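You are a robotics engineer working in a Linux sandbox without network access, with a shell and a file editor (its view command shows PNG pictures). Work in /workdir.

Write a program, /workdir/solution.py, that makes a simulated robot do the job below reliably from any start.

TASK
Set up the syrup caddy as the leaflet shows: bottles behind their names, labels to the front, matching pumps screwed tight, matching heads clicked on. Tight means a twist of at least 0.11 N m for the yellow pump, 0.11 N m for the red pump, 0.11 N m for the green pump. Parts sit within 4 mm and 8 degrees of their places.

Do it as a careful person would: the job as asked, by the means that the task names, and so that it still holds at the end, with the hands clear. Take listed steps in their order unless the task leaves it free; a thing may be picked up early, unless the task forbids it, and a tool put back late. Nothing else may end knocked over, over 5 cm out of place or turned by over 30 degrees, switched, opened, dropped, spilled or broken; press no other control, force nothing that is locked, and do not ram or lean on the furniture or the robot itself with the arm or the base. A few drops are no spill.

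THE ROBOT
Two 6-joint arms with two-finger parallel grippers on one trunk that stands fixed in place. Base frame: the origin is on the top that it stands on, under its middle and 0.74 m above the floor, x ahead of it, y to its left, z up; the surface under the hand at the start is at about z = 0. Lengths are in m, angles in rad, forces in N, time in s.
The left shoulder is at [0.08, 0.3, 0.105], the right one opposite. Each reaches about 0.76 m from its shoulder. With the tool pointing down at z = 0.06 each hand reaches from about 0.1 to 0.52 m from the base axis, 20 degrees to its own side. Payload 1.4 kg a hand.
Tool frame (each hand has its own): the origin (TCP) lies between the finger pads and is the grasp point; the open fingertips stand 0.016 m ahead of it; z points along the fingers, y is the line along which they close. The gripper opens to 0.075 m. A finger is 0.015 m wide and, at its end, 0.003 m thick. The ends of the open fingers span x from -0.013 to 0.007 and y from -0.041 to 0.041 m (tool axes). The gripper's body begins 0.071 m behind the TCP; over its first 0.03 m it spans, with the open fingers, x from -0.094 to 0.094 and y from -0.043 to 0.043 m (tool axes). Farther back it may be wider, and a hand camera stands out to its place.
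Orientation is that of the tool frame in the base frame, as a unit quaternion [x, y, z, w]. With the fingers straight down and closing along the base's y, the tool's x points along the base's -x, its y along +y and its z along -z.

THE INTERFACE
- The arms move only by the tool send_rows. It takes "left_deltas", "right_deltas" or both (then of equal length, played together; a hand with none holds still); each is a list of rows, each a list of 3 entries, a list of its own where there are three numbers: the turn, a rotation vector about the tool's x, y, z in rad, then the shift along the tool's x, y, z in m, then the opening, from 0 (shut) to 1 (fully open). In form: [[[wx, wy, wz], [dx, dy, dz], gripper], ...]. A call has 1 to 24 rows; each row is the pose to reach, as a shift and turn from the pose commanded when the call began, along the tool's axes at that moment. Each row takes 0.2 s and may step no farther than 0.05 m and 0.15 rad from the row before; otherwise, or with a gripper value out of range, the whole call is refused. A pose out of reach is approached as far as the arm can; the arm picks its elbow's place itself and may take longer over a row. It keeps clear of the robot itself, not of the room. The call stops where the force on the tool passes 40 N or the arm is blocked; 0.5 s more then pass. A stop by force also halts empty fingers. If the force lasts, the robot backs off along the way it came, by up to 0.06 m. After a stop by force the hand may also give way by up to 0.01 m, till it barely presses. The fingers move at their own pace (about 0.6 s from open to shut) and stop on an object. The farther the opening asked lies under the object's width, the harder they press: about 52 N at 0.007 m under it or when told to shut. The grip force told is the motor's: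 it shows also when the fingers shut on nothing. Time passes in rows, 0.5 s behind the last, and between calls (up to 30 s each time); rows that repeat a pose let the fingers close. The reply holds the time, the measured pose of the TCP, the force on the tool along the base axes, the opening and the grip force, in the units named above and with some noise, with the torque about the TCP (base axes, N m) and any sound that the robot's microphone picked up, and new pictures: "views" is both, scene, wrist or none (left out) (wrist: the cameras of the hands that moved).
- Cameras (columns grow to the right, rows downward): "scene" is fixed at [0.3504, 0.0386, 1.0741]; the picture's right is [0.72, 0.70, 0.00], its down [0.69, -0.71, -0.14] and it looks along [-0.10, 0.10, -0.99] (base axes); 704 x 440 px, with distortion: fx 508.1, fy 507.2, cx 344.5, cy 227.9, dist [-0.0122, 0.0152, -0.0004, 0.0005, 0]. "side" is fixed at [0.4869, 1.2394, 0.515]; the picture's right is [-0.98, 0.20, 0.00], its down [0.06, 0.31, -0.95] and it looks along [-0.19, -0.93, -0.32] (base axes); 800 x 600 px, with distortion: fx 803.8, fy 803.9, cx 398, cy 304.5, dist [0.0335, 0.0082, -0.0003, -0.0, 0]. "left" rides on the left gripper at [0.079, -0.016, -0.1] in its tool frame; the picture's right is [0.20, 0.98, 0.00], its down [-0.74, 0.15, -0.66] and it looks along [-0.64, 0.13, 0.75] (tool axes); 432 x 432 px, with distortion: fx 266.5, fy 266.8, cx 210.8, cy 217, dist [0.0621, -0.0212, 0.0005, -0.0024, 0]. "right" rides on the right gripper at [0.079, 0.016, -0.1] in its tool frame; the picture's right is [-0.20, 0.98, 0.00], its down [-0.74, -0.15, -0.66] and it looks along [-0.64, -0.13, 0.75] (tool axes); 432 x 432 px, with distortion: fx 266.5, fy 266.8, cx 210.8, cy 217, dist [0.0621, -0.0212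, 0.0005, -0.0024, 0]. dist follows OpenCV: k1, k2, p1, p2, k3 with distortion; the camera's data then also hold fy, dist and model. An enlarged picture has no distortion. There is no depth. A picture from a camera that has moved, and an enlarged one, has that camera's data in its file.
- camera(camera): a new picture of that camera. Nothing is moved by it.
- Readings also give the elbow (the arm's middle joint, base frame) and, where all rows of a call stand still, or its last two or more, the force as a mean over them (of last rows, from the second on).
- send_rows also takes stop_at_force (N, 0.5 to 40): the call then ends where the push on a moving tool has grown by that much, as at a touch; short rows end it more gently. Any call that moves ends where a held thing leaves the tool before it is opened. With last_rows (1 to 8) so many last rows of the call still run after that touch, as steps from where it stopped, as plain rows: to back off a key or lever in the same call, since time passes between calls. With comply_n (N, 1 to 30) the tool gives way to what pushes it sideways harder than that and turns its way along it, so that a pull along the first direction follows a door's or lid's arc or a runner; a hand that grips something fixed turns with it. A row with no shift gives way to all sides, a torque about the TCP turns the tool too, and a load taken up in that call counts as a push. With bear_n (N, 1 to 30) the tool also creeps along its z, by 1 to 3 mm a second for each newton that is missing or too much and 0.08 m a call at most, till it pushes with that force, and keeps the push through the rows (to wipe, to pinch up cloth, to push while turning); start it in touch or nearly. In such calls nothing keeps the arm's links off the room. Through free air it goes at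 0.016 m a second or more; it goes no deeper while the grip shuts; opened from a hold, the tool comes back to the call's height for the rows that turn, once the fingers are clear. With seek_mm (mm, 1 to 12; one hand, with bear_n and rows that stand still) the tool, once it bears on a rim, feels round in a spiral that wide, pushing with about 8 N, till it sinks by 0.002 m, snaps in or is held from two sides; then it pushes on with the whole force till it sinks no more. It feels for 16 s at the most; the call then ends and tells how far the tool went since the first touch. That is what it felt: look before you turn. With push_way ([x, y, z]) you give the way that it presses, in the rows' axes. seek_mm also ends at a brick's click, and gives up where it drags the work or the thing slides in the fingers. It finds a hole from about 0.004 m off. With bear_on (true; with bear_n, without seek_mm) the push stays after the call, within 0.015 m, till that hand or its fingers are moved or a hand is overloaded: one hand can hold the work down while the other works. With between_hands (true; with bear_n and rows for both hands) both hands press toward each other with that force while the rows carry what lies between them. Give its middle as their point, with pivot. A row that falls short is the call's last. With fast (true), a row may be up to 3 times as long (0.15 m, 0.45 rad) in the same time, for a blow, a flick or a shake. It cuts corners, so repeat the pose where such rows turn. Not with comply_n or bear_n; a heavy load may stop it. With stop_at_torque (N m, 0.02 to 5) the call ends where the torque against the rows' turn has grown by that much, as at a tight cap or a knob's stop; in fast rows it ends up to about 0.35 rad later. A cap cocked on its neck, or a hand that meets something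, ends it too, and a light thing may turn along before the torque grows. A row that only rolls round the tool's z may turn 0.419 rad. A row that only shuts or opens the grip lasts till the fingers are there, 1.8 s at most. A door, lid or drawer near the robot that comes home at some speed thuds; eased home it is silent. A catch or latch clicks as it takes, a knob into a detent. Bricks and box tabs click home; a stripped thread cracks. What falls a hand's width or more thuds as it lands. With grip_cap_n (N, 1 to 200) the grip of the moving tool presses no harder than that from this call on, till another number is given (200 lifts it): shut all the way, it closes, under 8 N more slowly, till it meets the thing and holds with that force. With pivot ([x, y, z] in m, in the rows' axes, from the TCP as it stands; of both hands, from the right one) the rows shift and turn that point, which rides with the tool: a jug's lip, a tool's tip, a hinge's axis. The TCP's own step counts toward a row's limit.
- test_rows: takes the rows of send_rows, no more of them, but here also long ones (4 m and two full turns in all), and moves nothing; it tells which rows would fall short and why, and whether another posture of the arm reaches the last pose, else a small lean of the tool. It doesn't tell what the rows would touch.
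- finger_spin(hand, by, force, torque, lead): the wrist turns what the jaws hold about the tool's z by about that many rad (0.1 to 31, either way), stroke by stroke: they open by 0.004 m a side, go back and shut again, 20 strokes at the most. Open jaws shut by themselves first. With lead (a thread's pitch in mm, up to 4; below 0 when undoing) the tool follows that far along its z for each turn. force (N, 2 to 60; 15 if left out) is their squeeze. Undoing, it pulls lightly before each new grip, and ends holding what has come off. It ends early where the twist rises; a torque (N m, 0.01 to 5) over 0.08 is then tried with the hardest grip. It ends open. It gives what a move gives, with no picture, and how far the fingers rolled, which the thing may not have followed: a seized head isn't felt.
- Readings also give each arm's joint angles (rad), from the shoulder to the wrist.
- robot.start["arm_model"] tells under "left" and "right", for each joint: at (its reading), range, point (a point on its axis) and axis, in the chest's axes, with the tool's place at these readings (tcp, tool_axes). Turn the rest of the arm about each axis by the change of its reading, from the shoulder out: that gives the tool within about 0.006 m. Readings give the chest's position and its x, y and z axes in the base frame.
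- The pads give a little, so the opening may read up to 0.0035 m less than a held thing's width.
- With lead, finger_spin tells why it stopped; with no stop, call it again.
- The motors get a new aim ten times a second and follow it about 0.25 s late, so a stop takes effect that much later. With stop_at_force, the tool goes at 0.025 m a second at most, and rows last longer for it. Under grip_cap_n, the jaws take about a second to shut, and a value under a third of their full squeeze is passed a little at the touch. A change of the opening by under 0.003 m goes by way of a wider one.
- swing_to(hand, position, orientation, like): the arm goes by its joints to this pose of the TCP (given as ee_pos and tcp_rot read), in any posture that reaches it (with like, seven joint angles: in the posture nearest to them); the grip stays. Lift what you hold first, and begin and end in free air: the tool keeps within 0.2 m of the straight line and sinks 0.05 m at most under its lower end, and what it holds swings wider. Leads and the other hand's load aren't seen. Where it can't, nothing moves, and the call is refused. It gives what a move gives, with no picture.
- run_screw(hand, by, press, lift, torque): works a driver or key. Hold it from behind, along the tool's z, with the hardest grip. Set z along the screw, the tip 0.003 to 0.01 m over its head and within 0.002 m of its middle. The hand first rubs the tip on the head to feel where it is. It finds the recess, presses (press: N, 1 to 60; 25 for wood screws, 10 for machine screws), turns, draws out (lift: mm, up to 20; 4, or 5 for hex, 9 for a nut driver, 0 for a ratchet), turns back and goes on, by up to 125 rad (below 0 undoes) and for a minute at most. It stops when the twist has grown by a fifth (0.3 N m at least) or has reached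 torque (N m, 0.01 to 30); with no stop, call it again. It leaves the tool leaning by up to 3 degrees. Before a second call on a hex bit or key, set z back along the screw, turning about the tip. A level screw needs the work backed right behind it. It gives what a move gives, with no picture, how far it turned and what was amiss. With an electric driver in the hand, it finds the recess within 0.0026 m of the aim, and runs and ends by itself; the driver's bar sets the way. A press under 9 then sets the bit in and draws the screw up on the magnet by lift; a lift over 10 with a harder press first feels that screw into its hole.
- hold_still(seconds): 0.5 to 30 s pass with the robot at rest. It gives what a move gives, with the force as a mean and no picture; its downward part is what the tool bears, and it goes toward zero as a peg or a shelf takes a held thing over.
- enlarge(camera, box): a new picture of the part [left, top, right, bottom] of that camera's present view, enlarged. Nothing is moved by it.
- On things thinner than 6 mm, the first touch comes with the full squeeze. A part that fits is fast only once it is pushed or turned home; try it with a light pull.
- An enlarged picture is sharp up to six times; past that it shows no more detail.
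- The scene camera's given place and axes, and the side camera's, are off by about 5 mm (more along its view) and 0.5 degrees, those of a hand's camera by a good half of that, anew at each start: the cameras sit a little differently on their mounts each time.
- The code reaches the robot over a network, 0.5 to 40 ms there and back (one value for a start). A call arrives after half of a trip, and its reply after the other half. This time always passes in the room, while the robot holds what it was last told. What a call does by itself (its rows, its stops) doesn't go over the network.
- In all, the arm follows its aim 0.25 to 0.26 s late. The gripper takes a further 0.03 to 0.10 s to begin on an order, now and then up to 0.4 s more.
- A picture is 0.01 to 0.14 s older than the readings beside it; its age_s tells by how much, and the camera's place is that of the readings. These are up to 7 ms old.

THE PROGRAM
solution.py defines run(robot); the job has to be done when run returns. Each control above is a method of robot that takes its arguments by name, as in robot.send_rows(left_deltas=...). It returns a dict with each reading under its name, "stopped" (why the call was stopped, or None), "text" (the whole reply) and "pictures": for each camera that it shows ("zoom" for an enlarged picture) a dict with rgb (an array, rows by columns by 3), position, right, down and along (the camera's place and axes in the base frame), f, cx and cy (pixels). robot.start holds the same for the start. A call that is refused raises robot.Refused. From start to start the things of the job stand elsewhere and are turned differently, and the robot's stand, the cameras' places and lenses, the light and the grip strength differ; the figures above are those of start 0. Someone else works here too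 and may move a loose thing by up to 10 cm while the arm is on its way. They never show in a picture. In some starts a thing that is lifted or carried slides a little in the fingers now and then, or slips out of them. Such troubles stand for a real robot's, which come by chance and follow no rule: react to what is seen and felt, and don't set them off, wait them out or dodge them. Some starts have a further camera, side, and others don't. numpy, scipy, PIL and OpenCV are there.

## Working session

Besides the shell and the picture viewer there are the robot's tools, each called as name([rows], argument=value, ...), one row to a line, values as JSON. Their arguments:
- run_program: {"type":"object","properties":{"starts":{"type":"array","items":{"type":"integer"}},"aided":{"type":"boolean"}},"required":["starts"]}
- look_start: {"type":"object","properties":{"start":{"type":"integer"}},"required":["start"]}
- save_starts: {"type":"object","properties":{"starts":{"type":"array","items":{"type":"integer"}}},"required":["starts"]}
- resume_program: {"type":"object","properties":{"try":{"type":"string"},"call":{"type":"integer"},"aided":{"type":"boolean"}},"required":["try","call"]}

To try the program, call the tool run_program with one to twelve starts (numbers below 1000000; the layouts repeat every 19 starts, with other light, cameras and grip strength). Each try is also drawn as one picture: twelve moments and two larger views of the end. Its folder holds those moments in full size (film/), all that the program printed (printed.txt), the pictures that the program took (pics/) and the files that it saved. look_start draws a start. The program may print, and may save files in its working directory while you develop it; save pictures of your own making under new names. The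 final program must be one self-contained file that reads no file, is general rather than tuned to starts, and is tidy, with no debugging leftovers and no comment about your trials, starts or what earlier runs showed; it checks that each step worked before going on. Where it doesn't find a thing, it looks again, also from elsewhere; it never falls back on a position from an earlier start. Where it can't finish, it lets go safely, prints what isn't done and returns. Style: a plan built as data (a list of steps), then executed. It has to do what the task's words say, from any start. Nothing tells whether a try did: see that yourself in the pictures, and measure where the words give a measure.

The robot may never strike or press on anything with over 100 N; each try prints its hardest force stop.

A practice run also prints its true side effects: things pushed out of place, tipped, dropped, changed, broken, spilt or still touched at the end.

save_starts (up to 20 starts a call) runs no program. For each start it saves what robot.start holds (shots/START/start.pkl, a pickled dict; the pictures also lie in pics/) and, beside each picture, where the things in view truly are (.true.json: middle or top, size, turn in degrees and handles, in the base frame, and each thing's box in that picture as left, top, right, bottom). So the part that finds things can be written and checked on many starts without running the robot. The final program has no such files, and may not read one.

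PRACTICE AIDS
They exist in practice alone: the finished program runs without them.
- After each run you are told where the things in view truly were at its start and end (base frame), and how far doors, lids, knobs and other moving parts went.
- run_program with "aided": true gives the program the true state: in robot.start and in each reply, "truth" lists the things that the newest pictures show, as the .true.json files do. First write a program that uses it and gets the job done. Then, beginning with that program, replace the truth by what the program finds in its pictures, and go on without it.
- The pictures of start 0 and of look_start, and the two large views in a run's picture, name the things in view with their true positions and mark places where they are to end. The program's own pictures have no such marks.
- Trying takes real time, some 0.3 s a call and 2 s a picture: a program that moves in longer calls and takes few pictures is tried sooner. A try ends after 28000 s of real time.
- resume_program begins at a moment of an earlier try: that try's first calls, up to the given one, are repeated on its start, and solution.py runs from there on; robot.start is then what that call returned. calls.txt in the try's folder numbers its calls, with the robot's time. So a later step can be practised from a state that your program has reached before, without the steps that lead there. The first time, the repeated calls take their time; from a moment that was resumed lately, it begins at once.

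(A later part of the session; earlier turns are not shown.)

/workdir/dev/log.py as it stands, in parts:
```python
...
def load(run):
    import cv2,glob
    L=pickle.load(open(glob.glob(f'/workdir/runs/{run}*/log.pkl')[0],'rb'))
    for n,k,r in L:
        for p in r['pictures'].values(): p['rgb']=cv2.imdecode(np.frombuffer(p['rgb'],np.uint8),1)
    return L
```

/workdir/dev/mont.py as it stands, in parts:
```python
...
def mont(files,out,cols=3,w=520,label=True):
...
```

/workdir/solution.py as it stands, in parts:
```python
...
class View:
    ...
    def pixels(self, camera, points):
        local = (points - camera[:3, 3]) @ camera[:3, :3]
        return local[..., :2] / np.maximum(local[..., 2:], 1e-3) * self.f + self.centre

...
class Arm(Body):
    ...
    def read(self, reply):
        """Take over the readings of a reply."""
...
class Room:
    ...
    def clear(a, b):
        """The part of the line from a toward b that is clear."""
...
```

```bash
cd /workdir/dev; cat src/60_world.py src/70_grasps.py
```

```text
# ---------------------------------------------------------------- the table as the robot knows it

MET = 0.45
ENOUGH_POINTS = 10
MARGIN = 0.018
PARKED = np.array([1.2, -0.5, 1.5, 1.3, 0, 0])


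class World:
    """The arms, the cameras and the things, and the ways to look at them and to get about between them."""

    def __init__(self, robot):
        self.robot, self.belief, self.things = robot, Belief(), {}
        self.arms = [Arm(robot, hand, self.belief) for hand in SHOULDERS]
        self.overview = View(robot.start['pictures']['scene'])
        self.scene = Body(self.overview.told)
        self.belief.reset(self.scene, spread(5, 8, 0.6, 0.6))
        self.fixtures = [Thing('post', local=np.eye(4)), Thing('pole', local=pose(rot(1, -19.2 * DEG), (-0.01, 0, 0.12)))]
        self.random, self.slots, self.trained = np.random.default_rng(1), {}, set()

    def add(self, thing, covariance):
        self.things[thing.name] = thing
        self.belief.reset(thing, covariance)

    def room(self, arm, opening, without=(), **more):
        things = [thing for thing in self.things.values() if thing not in without and not thing.rides_on(arm)]
        for other in self.arms:
            if other is not arm:
                things += other.links() + [Thing('foot', local=shift(other.home[:3, 3] * [1, 1, 0]))]
        return Room(arm, things + self.fixtures, opening, **more)

    def free_spots(self, thing, later):
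        """Places on the table, amid the things and the arms' feet, with room around them now and later."""
        standing = [other for world in (self, later) for other in world.things.values() if other.name != thing.name]
        planes = ConvexHull([body.at[:2, 3] for body in standing + [arm.parent for arm in self.arms]]).equations
        spots = np.mgrid[0:0.6:0.035, -0.6:0.6:0.035, 0:1].reshape(3, -1).T
        spots = spots[(spots[:, :2] @ planes[:, :2].T + planes[:, 2]).max(1) < 0.05]
        for arm in self.arms:
            spots = spots[norm(spots[:, :2] - arm.home[:2, 3], axis=1) > 0.14]
        for other in standing + self.fixtures:
            for solid in other.solids():
                spots = spots[solid.distance(place(inv(other.at), spots + 0.01 * UP)) > 0.055]
        return spots

    def travel(self, arm, goal, opening):
        """Take the empty hand to a posture."""
        if abs(goal - arm.q).max() > 0.01 or opening != arm.asked:
            room = self.room(arm, max(opening, arm.gap))
            unsure = np.sqrt(np.linalg.eigvalsh(self.belief.doubt([arm])[:3, :3]).max())
            for margin in (min(MARGIN + unsure, 0.04), MARGIN, MARGIN / 3):
                path = joint_path(room, arm.q, goal, margin)
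                if path is not None:
                    break
            else:
                raise Trouble('there is no clear way for the hand')
            arm.asked = opening
            arm.follow(path)

    def park(self, arm):
        self.travel(arm, PARKED * [arm.side, 1, 1, 1, 1, 1], FULL_OPENING)

    def make_ready(self, arm):
        """Park the other arm and, the first time, learn this arm's errors from a few looks in different postures."""
        for other in self.arms:
            if other is not arm:
                self.park(other)
        if arm not in self.trained:
            mark = min((self.things['caddy'], self.things['stand']), key=lambda t: norm(t.at[:2, 3] - arm.home[:2, 3]))
            top = mark.solids()[0]
            points = place(mark.at, top.centre + top.half * [[-0.8, 0, 1.1], [0, 0, 1.1], [0.8, 0, 1.1]])
            for twist in (0.0, 1.2, -1.2):
                posture, _ = self.viewpoint(arm, points, near=0.22, far=0.3, twist=twist)
                if posture is not None:
                    self.travel(arm, posture, FULL_OPENING)
                    self.look(arm, place(arm.at, np.array([[0, -0.045, 0.02], [0, 0.045, -0.02]])))
            self.trained.add(arm)

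    def enlarge(self, name, view, camera, points, most):
        """An enlarged view around these points, if that gains anything."""
        pixels = np.clip(view.pixels(camera, points), 0, view.size)
        share = np.clip((np.ptp(pixels, axis=0) / view.size).max() * 1.15 + 0.04, 1 / most, 1)
        if share > 0.75:
            return []
        size = share * view.size
        corner = np.clip((pixels.min(0) + pixels.max(0) - size) / 2, 0, view.size - size)
        box = np.r_[corner, corner + size].round().astype(int).tolist()
        return [View(self.robot.enlarge(camera=name, box=box)['pictures']['zoom'])]

    def observe(self, eye, views, things, blockers, reach):
        """Fit the things to the views and learn from those that are where they were thought to be."""
        support, things = {}, list(things)
        while things:
            others = [thing for thing in self.things.values() if thing not in things] + blockers
            fit = Fit(views, eye.at, things, self.belief.doubt([eye, *things]), others, reach)
            support.update(fit.support)
            good = [thing for thing in things if fit.support[thing.name][0] >= MET]
            if len(good) == len(things):
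                self.belief.learn([eye, *things], fit.nudges, fit.covariance)
                self.fit = fit
                break
            things = good
        return support

    def in_view(self, eye, view, things, blockers):
        """Those things of which the view should show enough."""
        seen, camera = [], eye.at
        for thing in things:
            if (thing.at[:3, 3] - camera[:3, 3]) @ camera[:3, 2] > 0.03:
                others = [other for other in self.things.values() if other is not thing] + blockers
                points = thing.outline(camera[:3, 3], 0.003, others)[0]
                if view.inside(view.pixels(camera, points), 4).sum() >= ENOUGH_POINTS:
                    seen.append(thing)
        return seen

    def look(self, arm, focus=None, most=3):
        """Look with a hand's camera, closer at the focus points; tells how well each thing in view was met."""
        view = View(self.robot.camera(camera=arm.hand)['pictures'][arm.hand])
        blockers = self.fixtures + [link for other in self.arms if other is not arm for link in other.links()]
        parts = [thing for thing in self.things.values() if thing.kind != 'leaflet']
        for thing in parts:
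            self.belief.loosen(thing, spread(0.1, 0.05, 0.03, 0.05))
        things = self.in_view(arm.camera, view, parts, blockers + [arm.fingers])
        standing = [thing for thing in things if not thing.rides_on(arm)]
        unsure = np.sqrt(np.linalg.eigvalsh(self.belief.doubt([arm.camera])[3:, 3:]).max())
        if standing and unsure > 0.9 * DEG:
            reach = min(4 * unsure, 0.16)
            camera = aim_camera(view, arm.camera.at, standing, blockers + [arm.fingers], reach, 0.7 * reach)
            self.belief.turn(arm.camera, twist(arm.camera.at, camera)[3:], np.mean([t.at[:3, 3] for t in standing], 0))
        views = [view] + (self.enlarge(arm.hand, view, arm.camera.at, focus, most) if focus is not None else [])
        self.views = views
        return self.observe(arm.camera, views, things + [arm.fingers], blockers, 0.05)

    def viewpoint(self, arm, points, normals=None, near=0.16, far=0.26, twist=None):
        """A clear posture, not far from the present one, whose camera sees many of these points (facing it)."""
        count, middle = 1500, points.mean(0)
        heading = np.arctan2(*(middle - arm.home[:3, 3])[1::-1])
        yaws = heading + (self.random.uniform(-2.0, 2.0, count) if twist is None else twist + self.random.normal(0, 0.2, count))
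        tools = tool_pose(np.zeros(3), yaws, self.random.uniform(-10, 45, count) * DEG)
        tipped = rot(2, heading) @ rot(1, -self.random.uniform(0, 30, count) * DEG) @ rot(2, -heading)
        tools = pose(tipped) @ tools
        rays = unit(self.random.normal([-0.33, 0, 0.94], [0.08, 0.15, 0], (count, 3)))
        target = arm.camera.local[:3, 3] + rays * self.random.uniform(near, far, (count, 1))
        tools[:, :3, 3] = middle - np.einsum('nij,nj->ni', tools[:, :3, :3], target)
        q = arm.joints(tools)
        eyes = (tools @ arm.camera.local)[:, :3, 3]
        facing = np.ones((count, len(points))) if normals is None else \
            np.clip(((unit(eyes[:, None] - points) * normals).sum(-1) - 0.2) / 0.25, 0, 1)
        effort = 0.1 * norm(np.nan_to_num(q - arm.q) * [2, 1, 1, 1, 1, 0.4], axis=1)
        order = np.argsort(effort - facing.mean(1))
        order = order[slack(q[order]) > 0.04][:300]
        order = order[self.room(arm, FULL_OPENING).clearance(q[order]) > 0.03][:40]
        if not len(order):
            return None, 0.0
        things = list(self.things.values()) + self.fixtures
        shares = np.array([(facing[k] * ~hidden(eyes[k], points, things, 0.0)).mean() for k in order])
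        best = (shares - effort[order]).argmax()
        return q[order[best]], shares[best]


# ---------------------------------------------------------------- choosing how to take and to set down

class Handling:
    """How a kind of thing is held: its grasps (tool poses in the thing's frame) and the heights that go with them."""

    def __init__(self, yaws, tilts, height, depth, width, opening, hover, lift, drop):
        yaws, tilts = (np.ravel(grid) * DEG for grid in np.meshgrid(yaws, tilts))
        self.grasps = tool_pose(height * UP, yaws, tilts) @ shift(0, 0, -depth)
        self.costs = 0.6 * abs(tilts) + 0.8 * abs(wrap(yaws, np.pi / 2))
        self.width, self.opening, self.hover, self.lift, self.drop = width, opening, hover, lift, drop


HANDLING = {
    'bottle': Handling([0, 90, 180, 270], [-20, -10, 0, 10, 20, 30, 40], height=0.078, depth=0.0, width=0.05,
                       opening=0.068, hover=0.06, lift=0.015, drop=0.04),
    'pump': Handling([0], [10, 15, 20, 25, 30, 35, 40, 45, 50], height=0.0135, depth=0.008, width=0.0346,
                     opening=0.052, hover=0.04, lift=0.102, drop=0.112),
    'head': Handling([55, 66, 78, 90, 102, 114, 125, -108, -90, -72], [-35, -25, -15, -7, 0, 8, 14, 20, 30, 40],
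                     height=0.0125, depth=0.008, width=0.024, opening=0.044, hover=0.04, lift=0.015, drop=0.018),
}
COLLAR_GRASP = tool_pose(0.0195 * UP, 0.0, 0.0)


def spun(at, step=15):
    """A round thing's pose in all its turns."""
    return at @ pose(rot(2, np.arange(0, 360, step) * DEG))


def rate(world, arm, thing, grasps, poses, height):
    """The cost of each grasp with the thing at each pose and up to that height over it; infinite if it can't be."""
    room = world.room(arm, HANDLING[thing.kind].opening, without=[thing])
    tools = (poses[None] @ grasps[:, None]).reshape(-1, 4, 4)
    lifts = np.r_[0, np.linspace(0.006, height, int(height / 0.04) + 2)]
    q = arm.joints(raised(tools[:, None], lifts))
    spare = slack(q).min(1)
    gaps, able = np.full(len(tools), FAR), spare > 0.035
    for k, lift in enumerate(lifts):
        gaps[able] = np.minimum(gaps[able], room.clearance(q[able, k]) + 0.006 * (lift == 0))
        able &= gaps > 0.0055
    costs = 2 * (1 - np.minimum(gaps / 0.016, 1)) ** 2 + (1 - np.clip(spare / 0.2, 0, 1)) ** 2 \
        + 0.1 * abs(q[:, 0, 5]) + 0.5 * abs(q[:, 0, 4])
    return np.where(able, costs, np.inf).reshape(len(grasps), len(poses))


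class Move:
    """One arm takes the thing from source to target with one grasp."""

    def __init__(self, arm, grasp, source, target, lift, drop, cost):
        self.arm, self.grasp, self.source, self.target = arm, grasp, source, target
        self.lift, self.drop, self.cost = lift, drop, cost


def approach(arm, tool, height):
    """Postures from the tool's pose straight up to that height."""
    return arm.eased(raised(tool, np.linspace(0, height, int(height / 0.004) + 2)))


def workable(world, thing, move):
    """Whether the hand gets down to the thing, and the thing from there to its target."""
    arm, handling, hold = move.arm, HANDLING[thing.kind], inv(move.grasp)
    room = world.room(arm, handling.opening, without=[thing])
    for at in (move.source, move.target):
        if room.clearance(approach(arm, at @ move.grasp, handling.hover)[2:]).min() < 0.004:
            return False
    room = world.room(arm, handling.width, without=[thing], load=thing, hold=hold)
    ends = raised(move.source, move.lift), raised(move.target, move.drop)
    return load_path(room, thing, hold, *ends, MARGIN / 2, 120) is not None


def direct_move(world, thing, sources, targets, lift, drop):
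    """The best move from one of the sources to one of the targets, or None."""
    handling, moves = HANDLING[thing.kind], []
    for arm in world.arms:
        setting = rate(world, arm, thing, handling.grasps, targets, drop)
        able = np.isfinite(setting.min(1))
        taking = rate(world, arm, thing, handling.grasps[able], sources, lift)
        far = 4 * norm(targets[0, :2, 3] - arm.home[:2, 3])
        for grasp, cost, take, put in zip(handling.grasps[able], handling.costs[able], taking, setting[able]):
            moves.append(Move(arm, grasp, sources[take.argmin()], targets[put.argmin()], lift, drop,
                              take.min() + put.min() + cost + far))
    return first_workable(world, thing, moves)


def first_workable(world, thing, moves):
    moves = sorted((move for move in moves if np.isfinite(move.cost)), key=lambda move: move.cost)
    return next((move for move in moves[:6] if workable(world, thing, move)), None)


def detour(world, thing, sources, targets, lift, drop, later=None):
    """The best move to a free spot from which the target can be reached, now or in a later world; or None."""
    handling, later = HANDLING[thing.kind], later or world
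    spots = world.free_spots(thing, later)
    poses = (pose(p=spots)[:, None] @ spun(np.eye(4), 30)).reshape(-1, 4, 4)
    onward, moves = np.full(len(poses), np.inf), []
    for arm in world.arms:
        ending = rate(later, arm, thing, handling.grasps, targets, drop).min(1) + handling.costs
        ending += 4 * norm(targets[0, :2, 3] - arm.home[:2, 3])
        for k in [k for k in np.argsort(ending)[:4] if np.isfinite(ending[k])]:
            onward = np.minimum(onward, ending[k] + rate(later, arm, thing, handling.grasps[[k]], poses, handling.lift)[0])
    onward += 1.5 * norm(poses[:, :2, 3] - sources[0, :2, 3], axis=1)
    best = np.argsort(onward)[:min(160, np.isfinite(onward).sum())]
    for arm in world.arms if len(best) else []:
        taking = rate(world, arm, thing, handling.grasps, sources, lift)
        starting = taking.min(1) + 0.5 * handling.costs
        for k in [k for k in np.argsort(starting)[:12] if np.isfinite(starting[k])]:
            costs = starting[k] + rate(world, arm, thing, handling.grasps[[k]], poses[best], handling.lift)[0] + onward[best]
            moves.append(Move(arm, handling.grasps[k], sources[taking[k].argmin()], poses[best[costs.argmin()]], lift,
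                              handling.lift, costs.min()))
    return first_workable(world, thing, moves)
```

```bash
cd /workdir/dev; cat src/80_job.py; cat r2.py harness.py log.py
```

```text
# ---------------------------------------------------------------- the steps of the job

SEATS = {'bottle': spread(1.5, 0.5, 0.4, 2), 'pump': spread(0.6, 1.5, 1.5, 0.01), 'head': spread(0.6, 1.5, 2, 3)}
ON_TABLE = spread(2.5, 0.2, 0.2, 3)
THREAD_PITCH = 0.003
TWIST = 0.3
LEAST_TWIST = 0.2


def corners(thing):
    return place(thing.at, np.vstack([solid.points for solid in thing.solids()]))


def level(at):
    return upright(at[:3, 3], yaw_of(at))


def seat(world, thing):
    """What the thing belongs on, and its pose there."""
    caddy = world.things['caddy']
    if thing.kind == 'bottle':
        return caddy, shift(world.slots[thing.colour], 0, SLOT_FLOOR)
    if thing.kind == 'pump':
        return world.things[f'{thing.colour} bottle'], shift(0, 0, PUMP_LOOSE)
    pump = world.things[f'{thing.colour} pump']
    return pump, upright(HEAD_SEAT * UP, yaw_of(caddy.at) - yaw_of(pump.at))


def seat_pose(world, thing):
    base, local = seat(world, thing)
    return level(base.at @ local)


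def see(world, arm, things, focus=None):
    """Look at these things with the hand's camera; they have to be near where they were thought to be."""
    focus = np.vstack([corners(thing) for thing in things]) if focus is None else focus
    for wider in (1, 3):
        for thing in things:
            if thing.parent is arm:
                world.belief.loosen(thing, spread(2.5 * wider, 2.5 * wider, 3 * wider, 3 * wider))
            elif thing.parent is None:
                world.belief.loosen(thing, spread(1.5 * wider, 0, 0, 1.5 * wider))
            elif wider > 1:
                world.belief.loosen(world.things['caddy'], spread(4, 0, 0, 2))
        support = world.look(arm, focus)
        missed = [thing.name for thing in things if support.get(thing.name, (0, 0))[0] < MET]
        if not missed:
            return
    raise Trouble(f'the {" and the ".join(missed)} could not be seen in place')


def take(world, thing, move):
    """Grasp the thing and lift it clear of what it stood on."""
    arm, handling = move.arm, HANDLING[thing.kind]
    world.make_ready(arm)
    grasp = inv(thing.at) @ move.source @ move.grasp
    world.travel(arm, approach(arm, thing.at @ grasp, handling.hover)[-1], handling.opening)
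    see(world, arm, [thing])
    way_down = approach(arm, thing.at @ grasp, handling.hover)[::-1]
    if world.room(arm, handling.opening, without=[thing]).clearance(way_down[:-2]).min() < 0.002:
        raise Trouble(f'the hand does not get down to the {thing.name}')
    arm.follow(way_down[:-2], 0.02)
    see(world, arm, [thing])
    arm.settle(thing.at @ grasp, 0.0012)
    arm.grip(0.0, grip_cap_n=200)
    if not handling.width - 0.0045 < arm.gap < handling.width + 0.002:
        raise Trouble(f'the fingers missed the {thing.name}')
    world.belief.put(thing, arm, inv(grasp), spread(1, 1, 1, 1))
    arm.follow(arm.joints(raised(arm.at, np.linspace(0, move.lift, 12))), 0.015)
    see(world, arm, [thing])


def carry(world, arm, thing, goal):
    """Take the held thing to a pose in free air."""
    room = world.room(arm, arm.gap, load=thing, hold=thing.local)
    for margin in (MARGIN, MARGIN / 2, MARGIN / 4):
        path = load_path(room, thing, thing.local, thing.at, goal, margin)
        if path is not None:
            return arm.follow(path, 0.025)
    raise Trouble(f'there is no clear way for the {thing.name}')


def lower(arm, thing, goal, force=0.0):
    """Move the held thing straight to a pose; tells how far it stayed above it."""
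    path = arm.joints(between(thing.at, goal, 0.004) @ inv(thing.local))
    if slack(path).min() < 0:
        raise Trouble(f'the arm does not reach with the {thing.name}')
    arm.follow(np.vstack([path, arm.straining(path[-1], force)]), 0.008, free=False)
    return thing.at[2, 3] - goal[2, 3]


def let_go(world, arm, thing, base, local, covariance):
    handling = HANDLING[thing.kind]
    arm.grip(handling.opening)
    world.belief.put(thing, base, local, covariance)
    world.belief.loosen(world.things['caddy'], spread(0.7, 0, 0, 0.3))
    arm.follow(approach(arm, arm.at, handling.hover), 0.02)


def set_down(world, arm, thing, spot, drop):
    """Leave the held thing on a free place."""
    carry(world, arm, thing, raised(spot, drop))
    see(world, arm, [thing])
    lower(arm, thing, raised(spot, -0.0015))
    let_go(world, arm, thing, None, spot, ON_TABLE)
    see(world, arm, [thing])


def bring(world, thing):
    """Get the thing into a hand and over its seat, setting it down on the way if the grasp has to change."""
    handling = HANDLING[thing.kind]
    for _ in range(3):
        poses = [spun(at) if thing.kind == 'pump' else at[None] for at in (level(thing.at), seat_pose(world, thing))]
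        move = direct_move(world, thing, *poses, handling.lift, handling.drop)
        if move:
            take(world, thing, move)
            carry(world, move.arm, thing, raised(move.target, move.drop))
            return move.arm
        move = detour(world, thing, *poses, handling.lift, handling.drop)
        if not move:
            break
        take(world, thing, move)
        set_down(world, move.arm, thing, move.target, move.drop)
    raise Trouble(f'no hand can take the {thing.name} to its place')


def line_up(world, arm, thing, height, within, focus=None):
    """Bring the held thing exactly over its seat, watching both; gives a function for the poses over that seat."""
    def over(gap):
        at = raised(seat_pose(world, thing), gap)
        return upright(at[:3, 3], yaw_of(thing.at)) if thing.kind == 'pump' else at

    for _ in range(4):
        see(world, arm, [thing, seat(world, thing)[0]], focus)
        miss = twist(thing.at, over(height))
        if slack(arm.joints(over(height) @ inv(thing.local))) < 0:
            raise Trouble(f'the arm does not reach with the {thing.name}')
        arm.settle(over(height), within, thing)
        if norm(miss[:3]) < 0.0025 and norm(miss[3:]) < 1.5 * DEG:
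            break
    return over


def stand_bottle(world, bottle):
    arm = bring(world, bottle)
    for _ in range(3):
        over = line_up(world, arm, bottle, 0.034, 0.0006, corners(bottle))
        if lower(arm, bottle, over(0.014)) < 0.005 and lower(arm, bottle, over(-0.002)) < 0.007:
            let_go(world, arm, bottle, *seat(world, bottle), SEATS['bottle'])
            return see(world, arm, [bottle])
        lower(arm, bottle, over(0.038))
    raise Trouble(f'the {bottle.name} does not go into its pocket')


def insert_pump(world, pump):
    arm = bring(world, pump)
    over = line_up(world, arm, pump, 0.106, 0.0012)
    if lower(arm, pump, over(0.04)) > 0.006:
        raise Trouble(f'the {pump.name} does not go into the neck')
    see(world, arm, [pump])
    arm.settle(over(0.036), 0.0008, pump)
    if lower(arm, pump, over(-0.002)) > 0.006:
        raise Trouble(f'the {pump.name} does not come down on the neck')
    let_go(world, arm, pump, *seat(world, pump), SEATS['pump'])
    see(world, arm, [pump])


def stroke_for(world, pump):
    """The arm that can turn the upright collar farthest, and the headings of its tool from first to last."""
    best = None, []
    for arm in world.arms:
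        x, y, _ = pump.at[:3, 3] - arm.home[:3, 3]
        headings = np.arctan2(y, x) + np.arange(105, -106, -7.5) * DEG
        able = np.isfinite(rate(world, arm, pump, COLLAR_GRASP[None], upright(pump.at[:3, 3] - 0.004 * UP, headings), 0.008)[0])
        for run in np.split(np.arange(len(able)), np.flatnonzero(np.diff(able)) + 1):
            if able[run[0]] and len(run) > len(best[1]):
                best = arm, headings[run]
    if len(best[1]) < 5:
        raise Trouble(f'no hand can turn the {pump.name}')
    return best


def screw_pump(world, pump):
    arm, headings = stroke_for(world, pump)
    handling = HANDLING['pump']
    world.make_ready(arm)

    def tools(headings, sunk=0.0):
        return raised(upright(pump.at[:3, 3], headings) @ COLLAR_GRASP, -np.asarray(sunk))

    world.travel(arm, approach(arm, tools(headings[0]), handling.hover)[-1], handling.opening)
    see(world, arm, [pump])
    arm.follow(approach(arm, tools(headings[0]), handling.hover)[::-1], 0.02)
    twisted = 0.0
    for _ in range(int(8 * np.pi / np.ptp(headings)) + 3):
        world.belief.loosen(pump, spread(0.3, 1.5, 0.7, 0))
        see(world, arm, [pump])
        arm.settle(tools(headings[0]), 0.0008)
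        if pump.local[2, 3] < PUMP_TIGHT + 0.0012:
            twisted = tighten(arm)
            if twisted >= LEAST_TWIST:
                break
        start = yaw_of(arm.at @ TOOL)
        turns = start + wrap(headings[0] - start) + np.linspace(0, 1, 30) * (headings[-1] - headings[0])
        turns = np.linspace(headings[0] + wrap(start - headings[0]), headings[-1], 30)
        arm.grip(0.0, grip_cap_n=20)
        path = arm.joints(tools(turns, (turns[0] - turns) * THREAD_PITCH / (2 * np.pi)))
        try:
            arm.follow(np.array([arm.straining(q, 2.0) for q in path]), 0.02, free=False, stop_at_torque=0.15)
        except Trouble:
            pass
        say('   stroke', ((yaw_of(arm.at @ TOOL) - start) / DEG).round(), (pump.local[2, 3] * 1000).round(1), arm.reply['stopped'], sh(twist(tools(0.), arm.at))[:3])
        end = headings[-1] + (yaw_of(arm.at @ TOOL) - headings[-1] + 0.3) % (2 * np.pi) - 0.3
        pump.local[2, 3] = max(pump.local[2, 3] - (turns[0] - end) * THREAD_PITCH / (2 * np.pi), PUMP_TIGHT)
        arm.grip(handling.opening)
        arm.follow(arm.joints(tools(np.linspace(end, headings[0], 30))), 0.02)
    arm.grip(handling.opening, grip_cap_n=200)
    arm.follow(approach(arm, arm.at, handling.hover), 0.02)
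    if twisted < LEAST_TWIST:
        raise Trouble(f'the {pump.name} does not get tight')


def tighten(arm):
    """Twist the collar with the full grip until it no longer gives; tells the twist that it then bears."""
    arm.grip(0.0, grip_cap_n=200)
    for _ in range(4):
        q = arm.q
        arm.follow((q + arm.jacobian(q)[5] * -TWIST / STIFFNESS)[None], 0.004, free=False)
        twisted = arm.reply[f'{arm.hand}_wrist_torque'][2]
        say('   tighten', ((arm.q - q) / DEG).round(1), twisted)
        if twisted >= LEAST_TWIST:
            break
    return twisted


def click_head(world, head):
    arm = bring(world, head)
    pump = seat(world, head)[0]
    for force in (14, 18, 22):
        over = line_up(world, arm, head, 0.014, 0.0004, np.vstack([corners(head), corners(pump)[corners(pump)[:, 2] > pump.at[2, 3] - 0.001]]))
        lower(arm, head, over(0.007))
        gap = lower(arm, head, over(0.0), force)
        say('   press', gap, arm.heard)
        snapped = 'snap' in arm.heard
        lower(arm, head, over(0.0))
        if snapped:
            let_go(world, arm, head, *seat(world, head), SEATS['head'])
            return see(world, arm, [head])
        lower(arm, head, over(0.016))
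    raise Trouble(f'the {head.name} does not click on')
import traceback
LINES=[]
def say(*a): LINES.append(' '.join(str(x) for x in a))
_look=World.look
def look_(W,arm,focus=None,most=3):
    c=arm.at;s=_look(W,arm,focus,most)
    say('     look#%d'%(len(W.robot.L)-1),sh(twist(c,arm.at))[:3],' '.join('%s %.2f/%d'%(''.join(w[0] for w in n.split()),*v) for n,v in s.items()));return s
World.look=look_
def refind(W):
    r=W.robot.camera(camera='scene');tr=truth_things(r['truth'])
    for n,t in tr.items():
        if n not in W.things: W.add(t,spread(2,0.3,0.2,1.5) if t.kind!='pump' else spread(2,.6,1,.01));continue
        o=W.things[n];d=norm((o.at-t.at)[:3,3])
        if d>.006 or t.tilt>8:
            print('  FOUND',n,(t.at[:3,3]*1000).round(),'tilt',t.tilt,'moved %.0f'%(d*1000),'call',len(W.robot.L));W.belief.put(o,None,t.at,ON_TABLE)
            if t.tilt>8 and t.kind!='caddy': o.bad=True
def run(robot):
    R=Log(robot);W=World(R);seed(W,robot.start['truth']);W.slots=dict(zip(COLOURS,(-.09,0,.09)));done=set()
    try:
        for arm in W.arms:
            up=approach(arm,arm.at,.07)
            if W.room(arm,.075).clearance(up).min()>-.005: arm.follow(up)
            W.park(arm)
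        refind(W)
        for stage in([(stand_bottle,c+' bottle') for c in COLOURS],[(f,c+' pump') for c in COLOURS for f in(insert_pump,screw_pump)],[(click_head,c+' head') for c in COLOURS]):
            for rnd in range(3):
                for f,n in stage:
                    t=W.things[n];need={insert_pump:stand_bottle,screw_pump:insert_pump,click_head:screw_pump}.get(f)
                    if (f,t.colour) in done or getattr(t,'bad',0) or need and (need,t.colour) not in done: continue
                    say(f.__name__,n,'call',len(R.L))
                    try: f(W,t);done.add((f,t.colour))
                    except Trouble as e:
                        print('TROUBLE',f.__name__,n,str(e)[:110],'call',len(R.L));say('TROUBLE',e)
                        for arm in W.arms:
                            if t.parent is arm:
                                print('   held at',(t.at[:3,3]*1000).round(),'gap',arm.gap)
                                if arm.gap>.01: raise
                                W.belief.put(t,None,shift(1,1,0),ON_TABLE)
                            elif arm.at[2,3]<.17: arm.grip(max(arm.gap,HANDLING[t.kind].opening));arm.follow(approach(arm,arm.at,.04))
                            W.park(arm)
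                        refind(W)
        for arm in W.arms: W.park(arm)
    except Exception: print(traceback.format_exc()[-500:])
    finally:
        print('done',len(done));R.save();open('say.txt','w').write('\n'.join(LINES))
def truth_things(tr):
    out={}
    for t in tr:
        n=t['name'];c=np.array(t['centre'],float);y=t['yaw']*DEG
        col=[v for k,v in dict(vanilla='yellow',cherry='red',mint='green',yellow='yellow',red='red',green='green').items() if k in n]
        col=col[0] if col else None
        kind=n.split()[-1]
        if kind=='leaflet': T=upright(c,y)@pose(rot(0,-30*DEG),(0,-.093,-c[2]))
        else: T=upright(c,y)@shift({'caddy':(0,0,-.018),'bottle':(0,0,-.062),'pump':(0,0,.023),'head':(0,.012,-.011),'stand':(0,0,-.056)}[kind])
        th=Thing(kind,col,T);th.tilt=t.get('tilt');out[th.name]=th
    return out
def sh(t): return np.r_[t[:3]*1000,t[3:]/DEG].round(1)
def seed(W,tr):
    for t in truth_things(tr).values(): W.add(t,spread(2,0.3,0.2,1.5) if t.kind!='pump' else spread(2,.6,1,.01))
class Fake:
    def __init__(s,st): s.start=st
import pickle,numpy as np
np.set_printoptions(precision=2,suppress=True,linewidth=170)
class Log:
    def __init__(s,robot): s.r=robot;s.L=[('start',{},s.strip(robot.start))];s.Refused=robot.Refused;s.start=robot.start;s.n=0;s.tag=None
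    def strip(s,r):
        import cv2
        r=dict(r)
        r['pictures']={c:{k:(cv2.imencode('.png',v)[1].tobytes() if k=='rgb' else v) for k,v in p.items()} for c,p in r.get('pictures',{}).items()}
        return r
    def __getattr__(s,n):
        def f(**k):
            r=getattr(s.r,n)(**k);s.L.append((n,dict(k,tag=s.tag),s.strip(r)));return r
        return f
    def save(s): pickle.dump(s.L,open('log.pkl','wb'))
def load(run):
    import cv2,glob
    L=pickle.load(open(glob.glob(f'/workdir/runs/{run}*/log.pkl')[0],'rb'))
    for n,k,r in L:
        for p in r['pictures'].values(): p['rgb']=cv2.imdecode(np.frombuffer(p['rgb'],np.uint8),1)
    return L
```

```bash
cd /workdir; ls runs/016_start2 runs/016_start4; cat runs/016_start2/say.txt; echo; cat runs/016_start2/printed.txt | tail -20; echo ------; cat runs/016_start4/say.txt; echo; cat runs/016_start4/printed.txt | tail -30; cat dev/util.py dev/calls.py dev/mont.py dev/lay.py
```

```text
runs/016_start2:
calls.txt
film
film.png
log.pkl
pics
printed.txt
say.txt
solution.py

runs/016_start4:
calls.txt
film
film.png
log.pkl
pics
printed.txt
say.txt
solution.py
stand_bottle yellow bottle call 6
     look#10 [-2.   3.9  4.1] yb 0.40/31 rb 0.82/34 gb 0.51/40 yp 0.79/56 rp 0.90/47 gp 0.91/35 c 0.69/265 s 0.84/196 f 0.90/146
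     look#13 [-3.3 -0.9 -0.3] yb 0.54/34 rb 0.69/29 gb 0.00/11 c 0.82/171 f 0.88/144
     look#16 [0.4 0.2 0.3] rb 0.71/48 gb 0.48/39 yp 0.87/19 rp 0.88/62 rh 0.80/15 gp 0.91/61 c 0.75/305 s 0.89/185 f 0.98/142
     look#20 [ 2.3 -0.3 -5.2] yb 0.61/160 f 0.99/148
     look#23 [ 0.1 -0.2 -0.3] yb 0.84/117 f 0.98/139
     look#28 [-0.  0.  0.] yb 0.75/95 f 0.94/36
     look#31 [-0.   1.8  0. ] yb 0.88/94 gb 0.77/27 rp 0.33/9 c 0.95/89 s 0.97/34 f 0.84/37
     look#37 [ 0.  -0.3  0. ] yb 0.86/89 gb 0.76/22 c 0.92/85 s 0.96/26 f 0.76/37
     look#45 [ 0.5 -0.7  0.1] yb 0.70/95 gb 0.84/26 c 0.90/87 s 0.97/31 f 0.80/44
     look#54 [-1.5 -1.3 -0.9] yb 0.88/134 rb 0.68/59 gb 0.57/29 c 0.88/114 s 0.98/54 f 0.97/148
stand_bottle red bottle call 55
     look#58 [ 0.7  1.2 -2.2] rb 0.64/135 yp 0.69/32 rp 0.00/0 gp 0.73/37 c 0.87/25 s 0.62/232 f 0.93/148
     look#61 [ 0.4  1.  -0.6] rb 0.73/100 rp 1.00/25 c 0.86/21 s 0.74/62 f 0.99/102
     look#68 [-1.5 -0.2  0.3] rb 0.61/80 gp 0.72/18 c 0.83/27 s 0.71/58 f 0.93/44
     look#72 [-0.3  0.2  0.8] yb 0.69/8 rb 0.45/77 gb 0.73/5 c 0.99/71 f 0.85/41
     look#78 [ 0.1 -0.2  0.1] yb 0.53/5 rb 0.45/76 gb 0.64/7 c 0.97/74 f 0.84/37
     look#80 [-0. -0.  0.] yb 0.58/5 rb 0.49/77 gb 0.71/7 c 0.95/76 f 0.88/42
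     look#85 [ 0.1 -0.3 -0. ] yb 0.74/6 rb 0.49/77 gb 0.80/10 c 0.93/89 f 0.67/42
     look#93 [-0.  -0.4  0.1] yb 0.67/7 rb 0.48/83 gb 0.83/11 c 0.92/92 f 0.71/45
     look#99 [-0.1  0.1 -0. ] yb 0.78/6 rb 0.50/81 gb 0.23/11 c 0.93/90 f 0.66/44
     look#107 [0.  0.1 0.1] yb 0.78/8 rb 0.50/84 gb 0.79/12 c 0.92/93 f 0.74/46
     look#113 [0. 0. 0.] yb 0.81/8 rb 0.49/82 gb 0.78/11 c 0.92/91 f 0.66/44
TROUBLE the red bottle does not go into its pocket
TROUBLE stand_bottle red bottle the red bottle does not go into its pocket call 117
   held at [312. 144.  47.] gap 0.0498
Traceback (most recent call last):
  File "solution.py", line 1511, in run
    try: f(W,t);done.add((f,t.colour))
         ~^^^^^
  File "solution.py", line 1343, in stand_bottle
    raise Trouble(f'the {bottle.name} does not go into its pocket')
<run_path>.Trouble: the red bottle does not go into its pocket

done 1
------
stand_bottle yellow bottle call 6
     look#9 [-2.   5.1  6.6] yb 0.79/85 rb 0.86/32 gb 0.84/45 rp 0.91/58 c 0.72/212 s 0.88/113 f 0.99/135
     look#12 [-0.3  0.2 -0.4] yb 0.98/30 rb 0.82/25 gb 0.84/65 c 0.76/185 f 0.91/141
     look#17 [0. 0. 0.] f 0.20/141
     look#22 [0. 0. 0.] f 0.07/148
     look#24 [0. 0. 0.] f 0.07/148
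TROUBLE the yellow bottle could not be seen in place
stand_bottle red bottle call 29
     look#32 [0. 0. 0.] f 0.03/148
     look#34 [0. 0. 0.] f 0.03/148
TROUBLE the red bottle could not be seen in place
stand_bottle green bottle call 40
     look#44 [0. 0. 0.] f 0.32/148
     look#46 [0. 0. 0.] f 0.32/148
TROUBLE the green bottle could not be seen in place
stand_bottle yellow bottle call 50
     look#53 [0. 0. 0.] f 0.24/148
     look#55 [0. 0. 0.] f 0.25/148
TROUBLE the yellow bottle could not be seen in place
stand_bottle red bottle call 60
TROUBLE there is no clear way for the hand
stand_bottle green bottle call 64
TROUBLE there is no clear way for the hand
TROUBLE stand_bottle yellow bottle the yellow bottle could not be seen in place call 25
TROUBLE stand_bottle red bottle the red bottle could not be seen in place call 35
TROUBLE stand_bottle green bottle the green bottle could not be seen in place call 47
TROUBLE stand_bottle yellow bottle the yellow bottle could not be seen in place call 56
TROUBLE stand_bottle red bottle there is no clear way for the hand call 60
TROUBLE stand_bottle green bottle there is no clear way for the hand call 64
ling of the above exception, another exception occurred:

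Traceback (most recent call last):
  File "solution.py", line 1520, in run
    W.park(arm)
    ~~~~~~^^^^^
  File "solution.py", line 981, in park
    self.travel(arm, PARKED * [arm.side, 1, 1, 1, 1, 1], FULL_OPENING)
    ~~~~~~~~~~~^^^^^^^^^^^^^^^^^^^^^^^^^^^^^^^^^^^^^^^^^^^^^^^^^^^^^^^
  File "solution.py", line 976, in travel
    raise Trouble('there is no clear way for the hand')
<run_path>.Trouble: there is no clear way for the hand

done 0
from lib import *
from log import load
from mont import mont
def truth_things(tr):
    out={}
    for t in tr:
        n=t['name'];c=np.array(t['centre'],float);y=t['yaw']*DEG
        col=[v for k,v in dict(vanilla='yellow',cherry='red',mint='green',yellow='yellow',red='red',green='green').items() if k in n]
        col=col[0] if col else None
        if 'leaflet' in n: continue
        kind=n.split()[-1]
        T=upright(c,y)@shift({'caddy':(0,0,-.018),'bottle':(0,0,-.062),'pump':(0,0,.023),'head':(0,.012,-.011),'stand':(0,0,-.056)}[kind])
        th=Thing(kind,col,T);out[th.name]=th
    return out
def draw(fit,view,k=2):
    im=cv2.resize(view.rgb[:,:,::-1],None,fx=k,fy=k,interpolation=cv2.INTER_CUBIC)
    for b in fit.batches:
        if b['view'] is not view: continue
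        u=view.pixels(fit.camera,b['points']);ok=(b['like']>0.35)&(abs(b['miss'])<3*b['noise'])
        for p,o in zip(u,ok): cv2.circle(im,tuple(((p+.5)*k-.5).round().astype(int)),1,(255,255,0) if o else (255,0,255),-1)
    return im
def sh(t): return np.r_[t[:3]*1000,t[3:]/DEG].round(1)
from kin import read,joints,fk,ik,tool,frames
def partres(f,acc):
    for b in f.batches:
        th=[t for t in f.things if t.name==b['name']][0]
        N=b['normals']@th.at[:3,:3];P=place(inv(th.at),b['points'])
        for i in range(len(N)): acc.setdefault((th.kind,b['part'][i]),[]).append([*N[i],*P[i],b['miss'][i]/b['scale'][i]*1000,b['like'][i],b['scale'][i]/1000])
def report(acc):
    for k in sorted(acc):
        a=np.array(acc[k]);N=a[:,:3];r=a[:,6];ok=(a[:,7]>0.35)&(abs(r)<1.5)
        B=np.c_[abs(N[:,0]),abs(N[:,1]),np.hypot(N[:,0],N[:,1]),np.maximum(N[:,2],0),np.maximum(-N[:,2],0),N[:,2],np.ones(len(N))]
        part=SHAPES[k[0]][k[1]] if k[0] in SHAPES else None
        rd=part is not None and len(part.points)>=16
        cols=[2,5] if isinstance(part,Frame) and rd else [0,1,5] if isinstance(part,Frame) else [2,3,4] if rd else [0,1,3,4,6]
        B=B[:,cols];x=np.zeros(len(cols))
        for it in range(20):
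            w=ok/(1+((r-B@x)/0.25)**2);x=np.linalg.solve((B.T*w)@B+0.5*np.eye(len(x)),(B.T*w)@r)
        print(k[0],k[1],len(a),'ok%.2f med %.2f mad %.2f->%.2f'%(ok.mean(),np.median(r[ok]) if ok.any() else 0,np.median(abs(r[ok])) if ok.any() else 0,np.median(abs(r-B@x)[ok]) if ok.any() else 0),{['x','y','r','top','bot','z','c'][c]:round(float(v),2) for c,v in zip(cols,x)})
import sys;sys.path.insert(0,'/workdir/dev')
import pickle,glob,numpy as np
L=pickle.load(open(glob.glob(f'/workdir/runs/{sys.argv[1]}*/log.pkl')[0],'rb'))
a,b=(int(sys.argv[2]),int(sys.argv[3])) if len(sys.argv)>3 else (0,len(L))
for i,(n,k,r) in list(enumerate(L))[a:b]:
    if n in('camera','enlarge'): continue
    h=k.get('hand') or ('left' if 'left_deltas' in k else 'right')
    ex=[l for l in r['text'].split('\n') if not l.startswith(('left_','right_','t:','chest','left joints','right joints'))]
    print(i,n[:6],h[0],len(k.get(h+'_deltas',[])),'t',r.get('t'),r.get(h+'_ee_pos'),'F',r.get(h+'_force'),'g',r.get(h+'_opening'),r.get(h+'_finger_force'),' '.join(ex)[:400])
import sys,cv2,numpy as np
def mont(files,out,cols=3,w=520,label=True):
    ims=[]
    for f in files:
        im=cv2.imread(f) if isinstance(f,str) else f
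        im=cv2.resize(im,(w,int(round(im.shape[0]*w/im.shape[1]))),interpolation=cv2.INTER_AREA if im.shape[1]>w else cv2.INTER_CUBIC)
        if label and isinstance(f,str): cv2.putText(im,f.split('/')[-1][:-4],(4,14),0,0.5,(0,255,255),1)
        ims.append(im)
    rows=[]
    for k in range(0,len(ims),cols):
        g=ims[k:k+cols];h=max(i.shape[0] for i in g)
        g=[np.pad(i,((0,h-i.shape[0]),(0,0),(0,0))) for i in g]
        g+=[np.zeros((h,w,3),np.uint8)]*(cols-len(g))
        rows.append(np.hstack(g))
    cv2.imwrite(out,np.vstack(rows))
if __name__=='__main__':
    mont(sys.argv[4:],sys.argv[1],int(sys.argv[2]),int(sys.argv[3]))
import sys,json,glob,pickle;sys.path.insert(0,'dev')
import numpy as np,cv2
def truth(s):
    out={}
    for f in glob.glob(f'/workdir/shots/{s}/pics/*.true.json'):
        for t in json.load(open(f))['things']: out[t['name']]=t
    return out
def layout(k):
    out={}
    for s in (k+19,k):
        out.update(truth(s))
    return out
if __name__=='__main__':
    ims=[]
    for k in range(19):
        tr=layout(k);st=pickle.load(open(f'shots/{k}/start.pkl','rb'))
        im=np.full((400,400,3),255,np.uint8);P=lambda p:(int(200-p[1]*400),int(340-p[0]*400))
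        for n,t in tr.items():
            c=np.array(t['centre'][:2]);y=np.radians(t['yaw']);R=np.array([[np.cos(y),-np.sin(y)],[np.sin(y),np.cos(y)]]);s=np.array(t['size'][:2])/2
            col=(0,200,220) if 'yellow' in n or 'vanilla' in n else (0,0,220) if 'red' in n or 'cherry' in n else (0,160,0) if 'green' in n or 'mint' in n else (90,90,90)
            pts=[P(c+R@(s*[a,b])) for a,b in((-1,-1),(1,-1),(1,1),(-1,1))]
            cv2.polylines(im,[np.array(pts)],True,col,1);cv2.line(im,pts[0],pts[1],col,3)
        for b in((0.06,0.3),(0.06,-0.3),(0,0)): cv2.circle(im,P(b),18,(0,0,0),1)
        for h in('left','right'): cv2.drawMarker(im,P(st[h+'_ee_pos']),(255,0,0))
        cv2.putText(im,f'{k} n={len(tr)}',(5,15),0,.5,(0,0,0));cv2.rectangle(im,(0,0),(399,399),(0,0,0))
        ims.append(im[20:])
        cv2.putText(ims[-1],f'{k} n={len(tr)}',(5,15),0,.5,(0,0,0))
    ims.append(ims[0]*0)
    cv2.imwrite('dev/m.png',np.vstack([np.hstack(ims[i:i+5]) for i in range(0,20,5)]))
```

View /workdir/runs/016_start2/film.png

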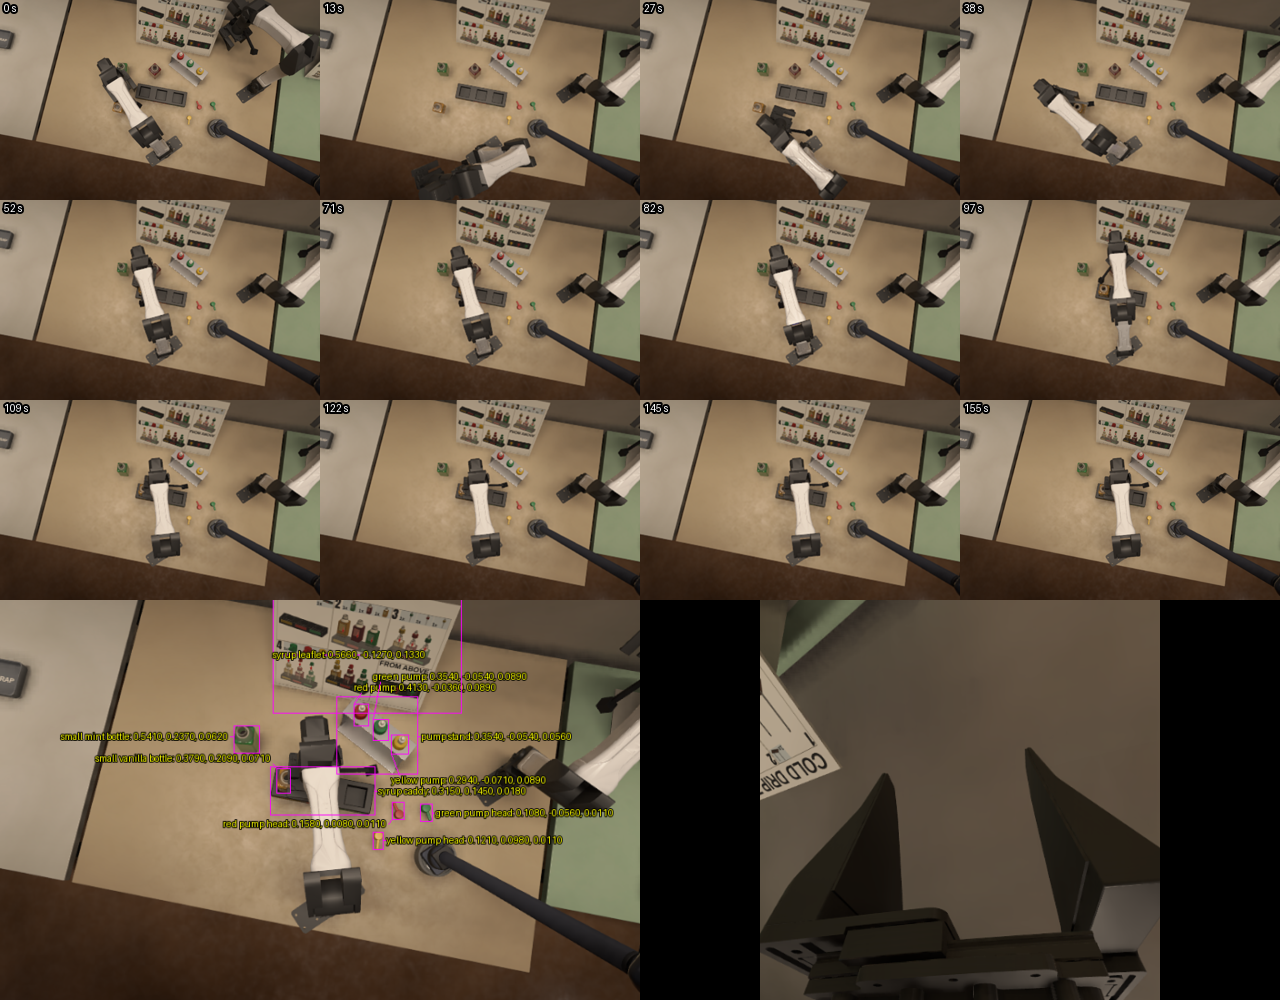

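```bash
cd /workdir/dev; cat > replay.py <<'EOF'
"""replay RUN look-numbers...: runs the run's own solution.py against its log and draws the looks"""
import sys,pickle,glob,cv2,numpy as np,os
from log import load
from mont import mont
class End(BaseException): pass
class Replay:
    class Refused(Exception): pass
    def __init__(s,L,stop): s.L,s.i,s.start,s.stop=L,0,L[0][2],stop
    def __getattr__(s,n):
        def f(**k):
            s.i+=1
            if s.i>min(s.stop,len(s.L)-1): raise End
            if s.L[s.i][0]!=n: print('DIVERGED at',s.i,n,s.L[s.i][0]);raise End
            return s.L[s.i][2]
        return f
def draw(G,fit,view,k=2):
    im=cv2.resize(view.rgb[:,:,::-1],None,fx=k,fy=k,interpolation=cv2.INTER_CUBIC)
    im=(255*(im/255.)**0.7).astype(np.uint8)
    for b in fit.batches:
        if b['view'] is not view: continue
        u=view.pixels(fit.camera,b['points']);ok=(b['like']>0.35)&(abs(b['miss'])<3*b['noise'])
        for p,o in zip(u,ok): cv2.circle(im,tuple(((p+.5)*k-.5).round().astype(int)),2,(255,255,0) if o else (255,0,255),-1)
    return im
def replay(run,wanted,hook=None,src=None,stop=None):
    L=load(run);G={'__name__':'x'};exec(compile(open(src or glob.glob(f'/workdir/runs/{run}*/solution.py')[0]).read(),'sol','exec'),G)
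    G['Log'].save=lambda s:None;R=Replay(L,stop or max(wanted)+1);ims=[];fits=[]
    F=G['Fit'];init=F.__init__
    def init2(s,views,*a,**k): init(s,views,*a,**k);s.views=views;fits.append(s)
    F.__init__=init2;obs=G['World'].observe
    def obs2(W,eye,views,*a,**k):
        fits.clear();r=obs(W,eye,views,*a,**k)
        if R.i in wanted:
            for v in views if fits else []:
                im=draw(G,fits[0],v);cv2.putText(im,str(R.i),(8,40),0,1.2,(0,255,255),2);ims.append(im)
            if hook: hook(G,W,R,fits,eye,views)
        return r
    G['World'].observe=obs2;cwd=os.getcwd();os.makedirs('/tmp/rp',exist_ok=True);os.chdir('/tmp/rp')
    try: G['run'](R)
    except End: pass
    os.chdir(cwd);return ims
def show(G,W,R,fits,eye,views):
    tr=G['truth_things'](R.L[R.i][2].get('truth') or [])
    print(R.i,'err',(np.array([a.errors[:6]+a.errors[6:] for a in W.arms if a.camera is eye])*57.3).round(1))
    for n,t in tr.items():
        if n in W.things and n!='leaflet' and fits and n in fits[0].support: print('    ',n,G['sh'](G['twist'](t.at,W.things[n].at)),'%.2f'%fits[0].support[n][0])
if __name__=='__main__':
    ims=replay(sys.argv[1],[int(a) for a in sys.argv[2:]],show)
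    if ims: mont(ims,'/workdir/dev/m.png',min(len(ims),4 if len(ims)>6 else 3 if len(ims)>4 else 2),400 if len(ims)>6 else 520 if len(ims)>4 else 600)
EOF
python3 replay.py 016_start2 61 68 78
```

```text
61 err [[-0.   0.2 -0.6 -1.6  1.3  3.2]]
     red bottle [-2.1 -0.8  0.1  0.1 -0.  -0.1] 0.73
     red pump [-0.1 -0.4 -0.5 -0.3 -0.2 -0. ] 1.00
     caddy [-1.5 -0.7 -0.  -0.  -0.3  0.7] 0.86
     stand [ 0.1 -1.3  0.2 -0.4  0.2 -0.3] 0.74
68 err [[-0.1  0.1 -0.6 -1.3  1.1  3.2]]
     red bottle [-4.2  2.9  1.5  1.3  1.5  0.3] 0.61
     green pump [-0.4  0.2 -0.2  0.1 -0.   0. ] 0.72
     caddy [-1.4 -0.7 -0.   0.  -0.3  0.8] 0.83
     stand [ 0.1 -1.2  0.2 -0.4  0.2 -0.3] 0.71
78 err [[-0.1 -0.  -0.7 -1.4  1.   3.1]]
     yellow bottle [-1.5 -0.4  1.   0.3 -0.   1.8] 0.53
     red bottle [-1.4 -3.3  4.2  0.  -0.  -2.6] 0.45
     green bottle [ 3.1  3.3 -0.3  0.   0.1  2.5] 0.64
     caddy [-1.  -1.  -0.   0.  -0.3  0.6] 0.94
done 1
```

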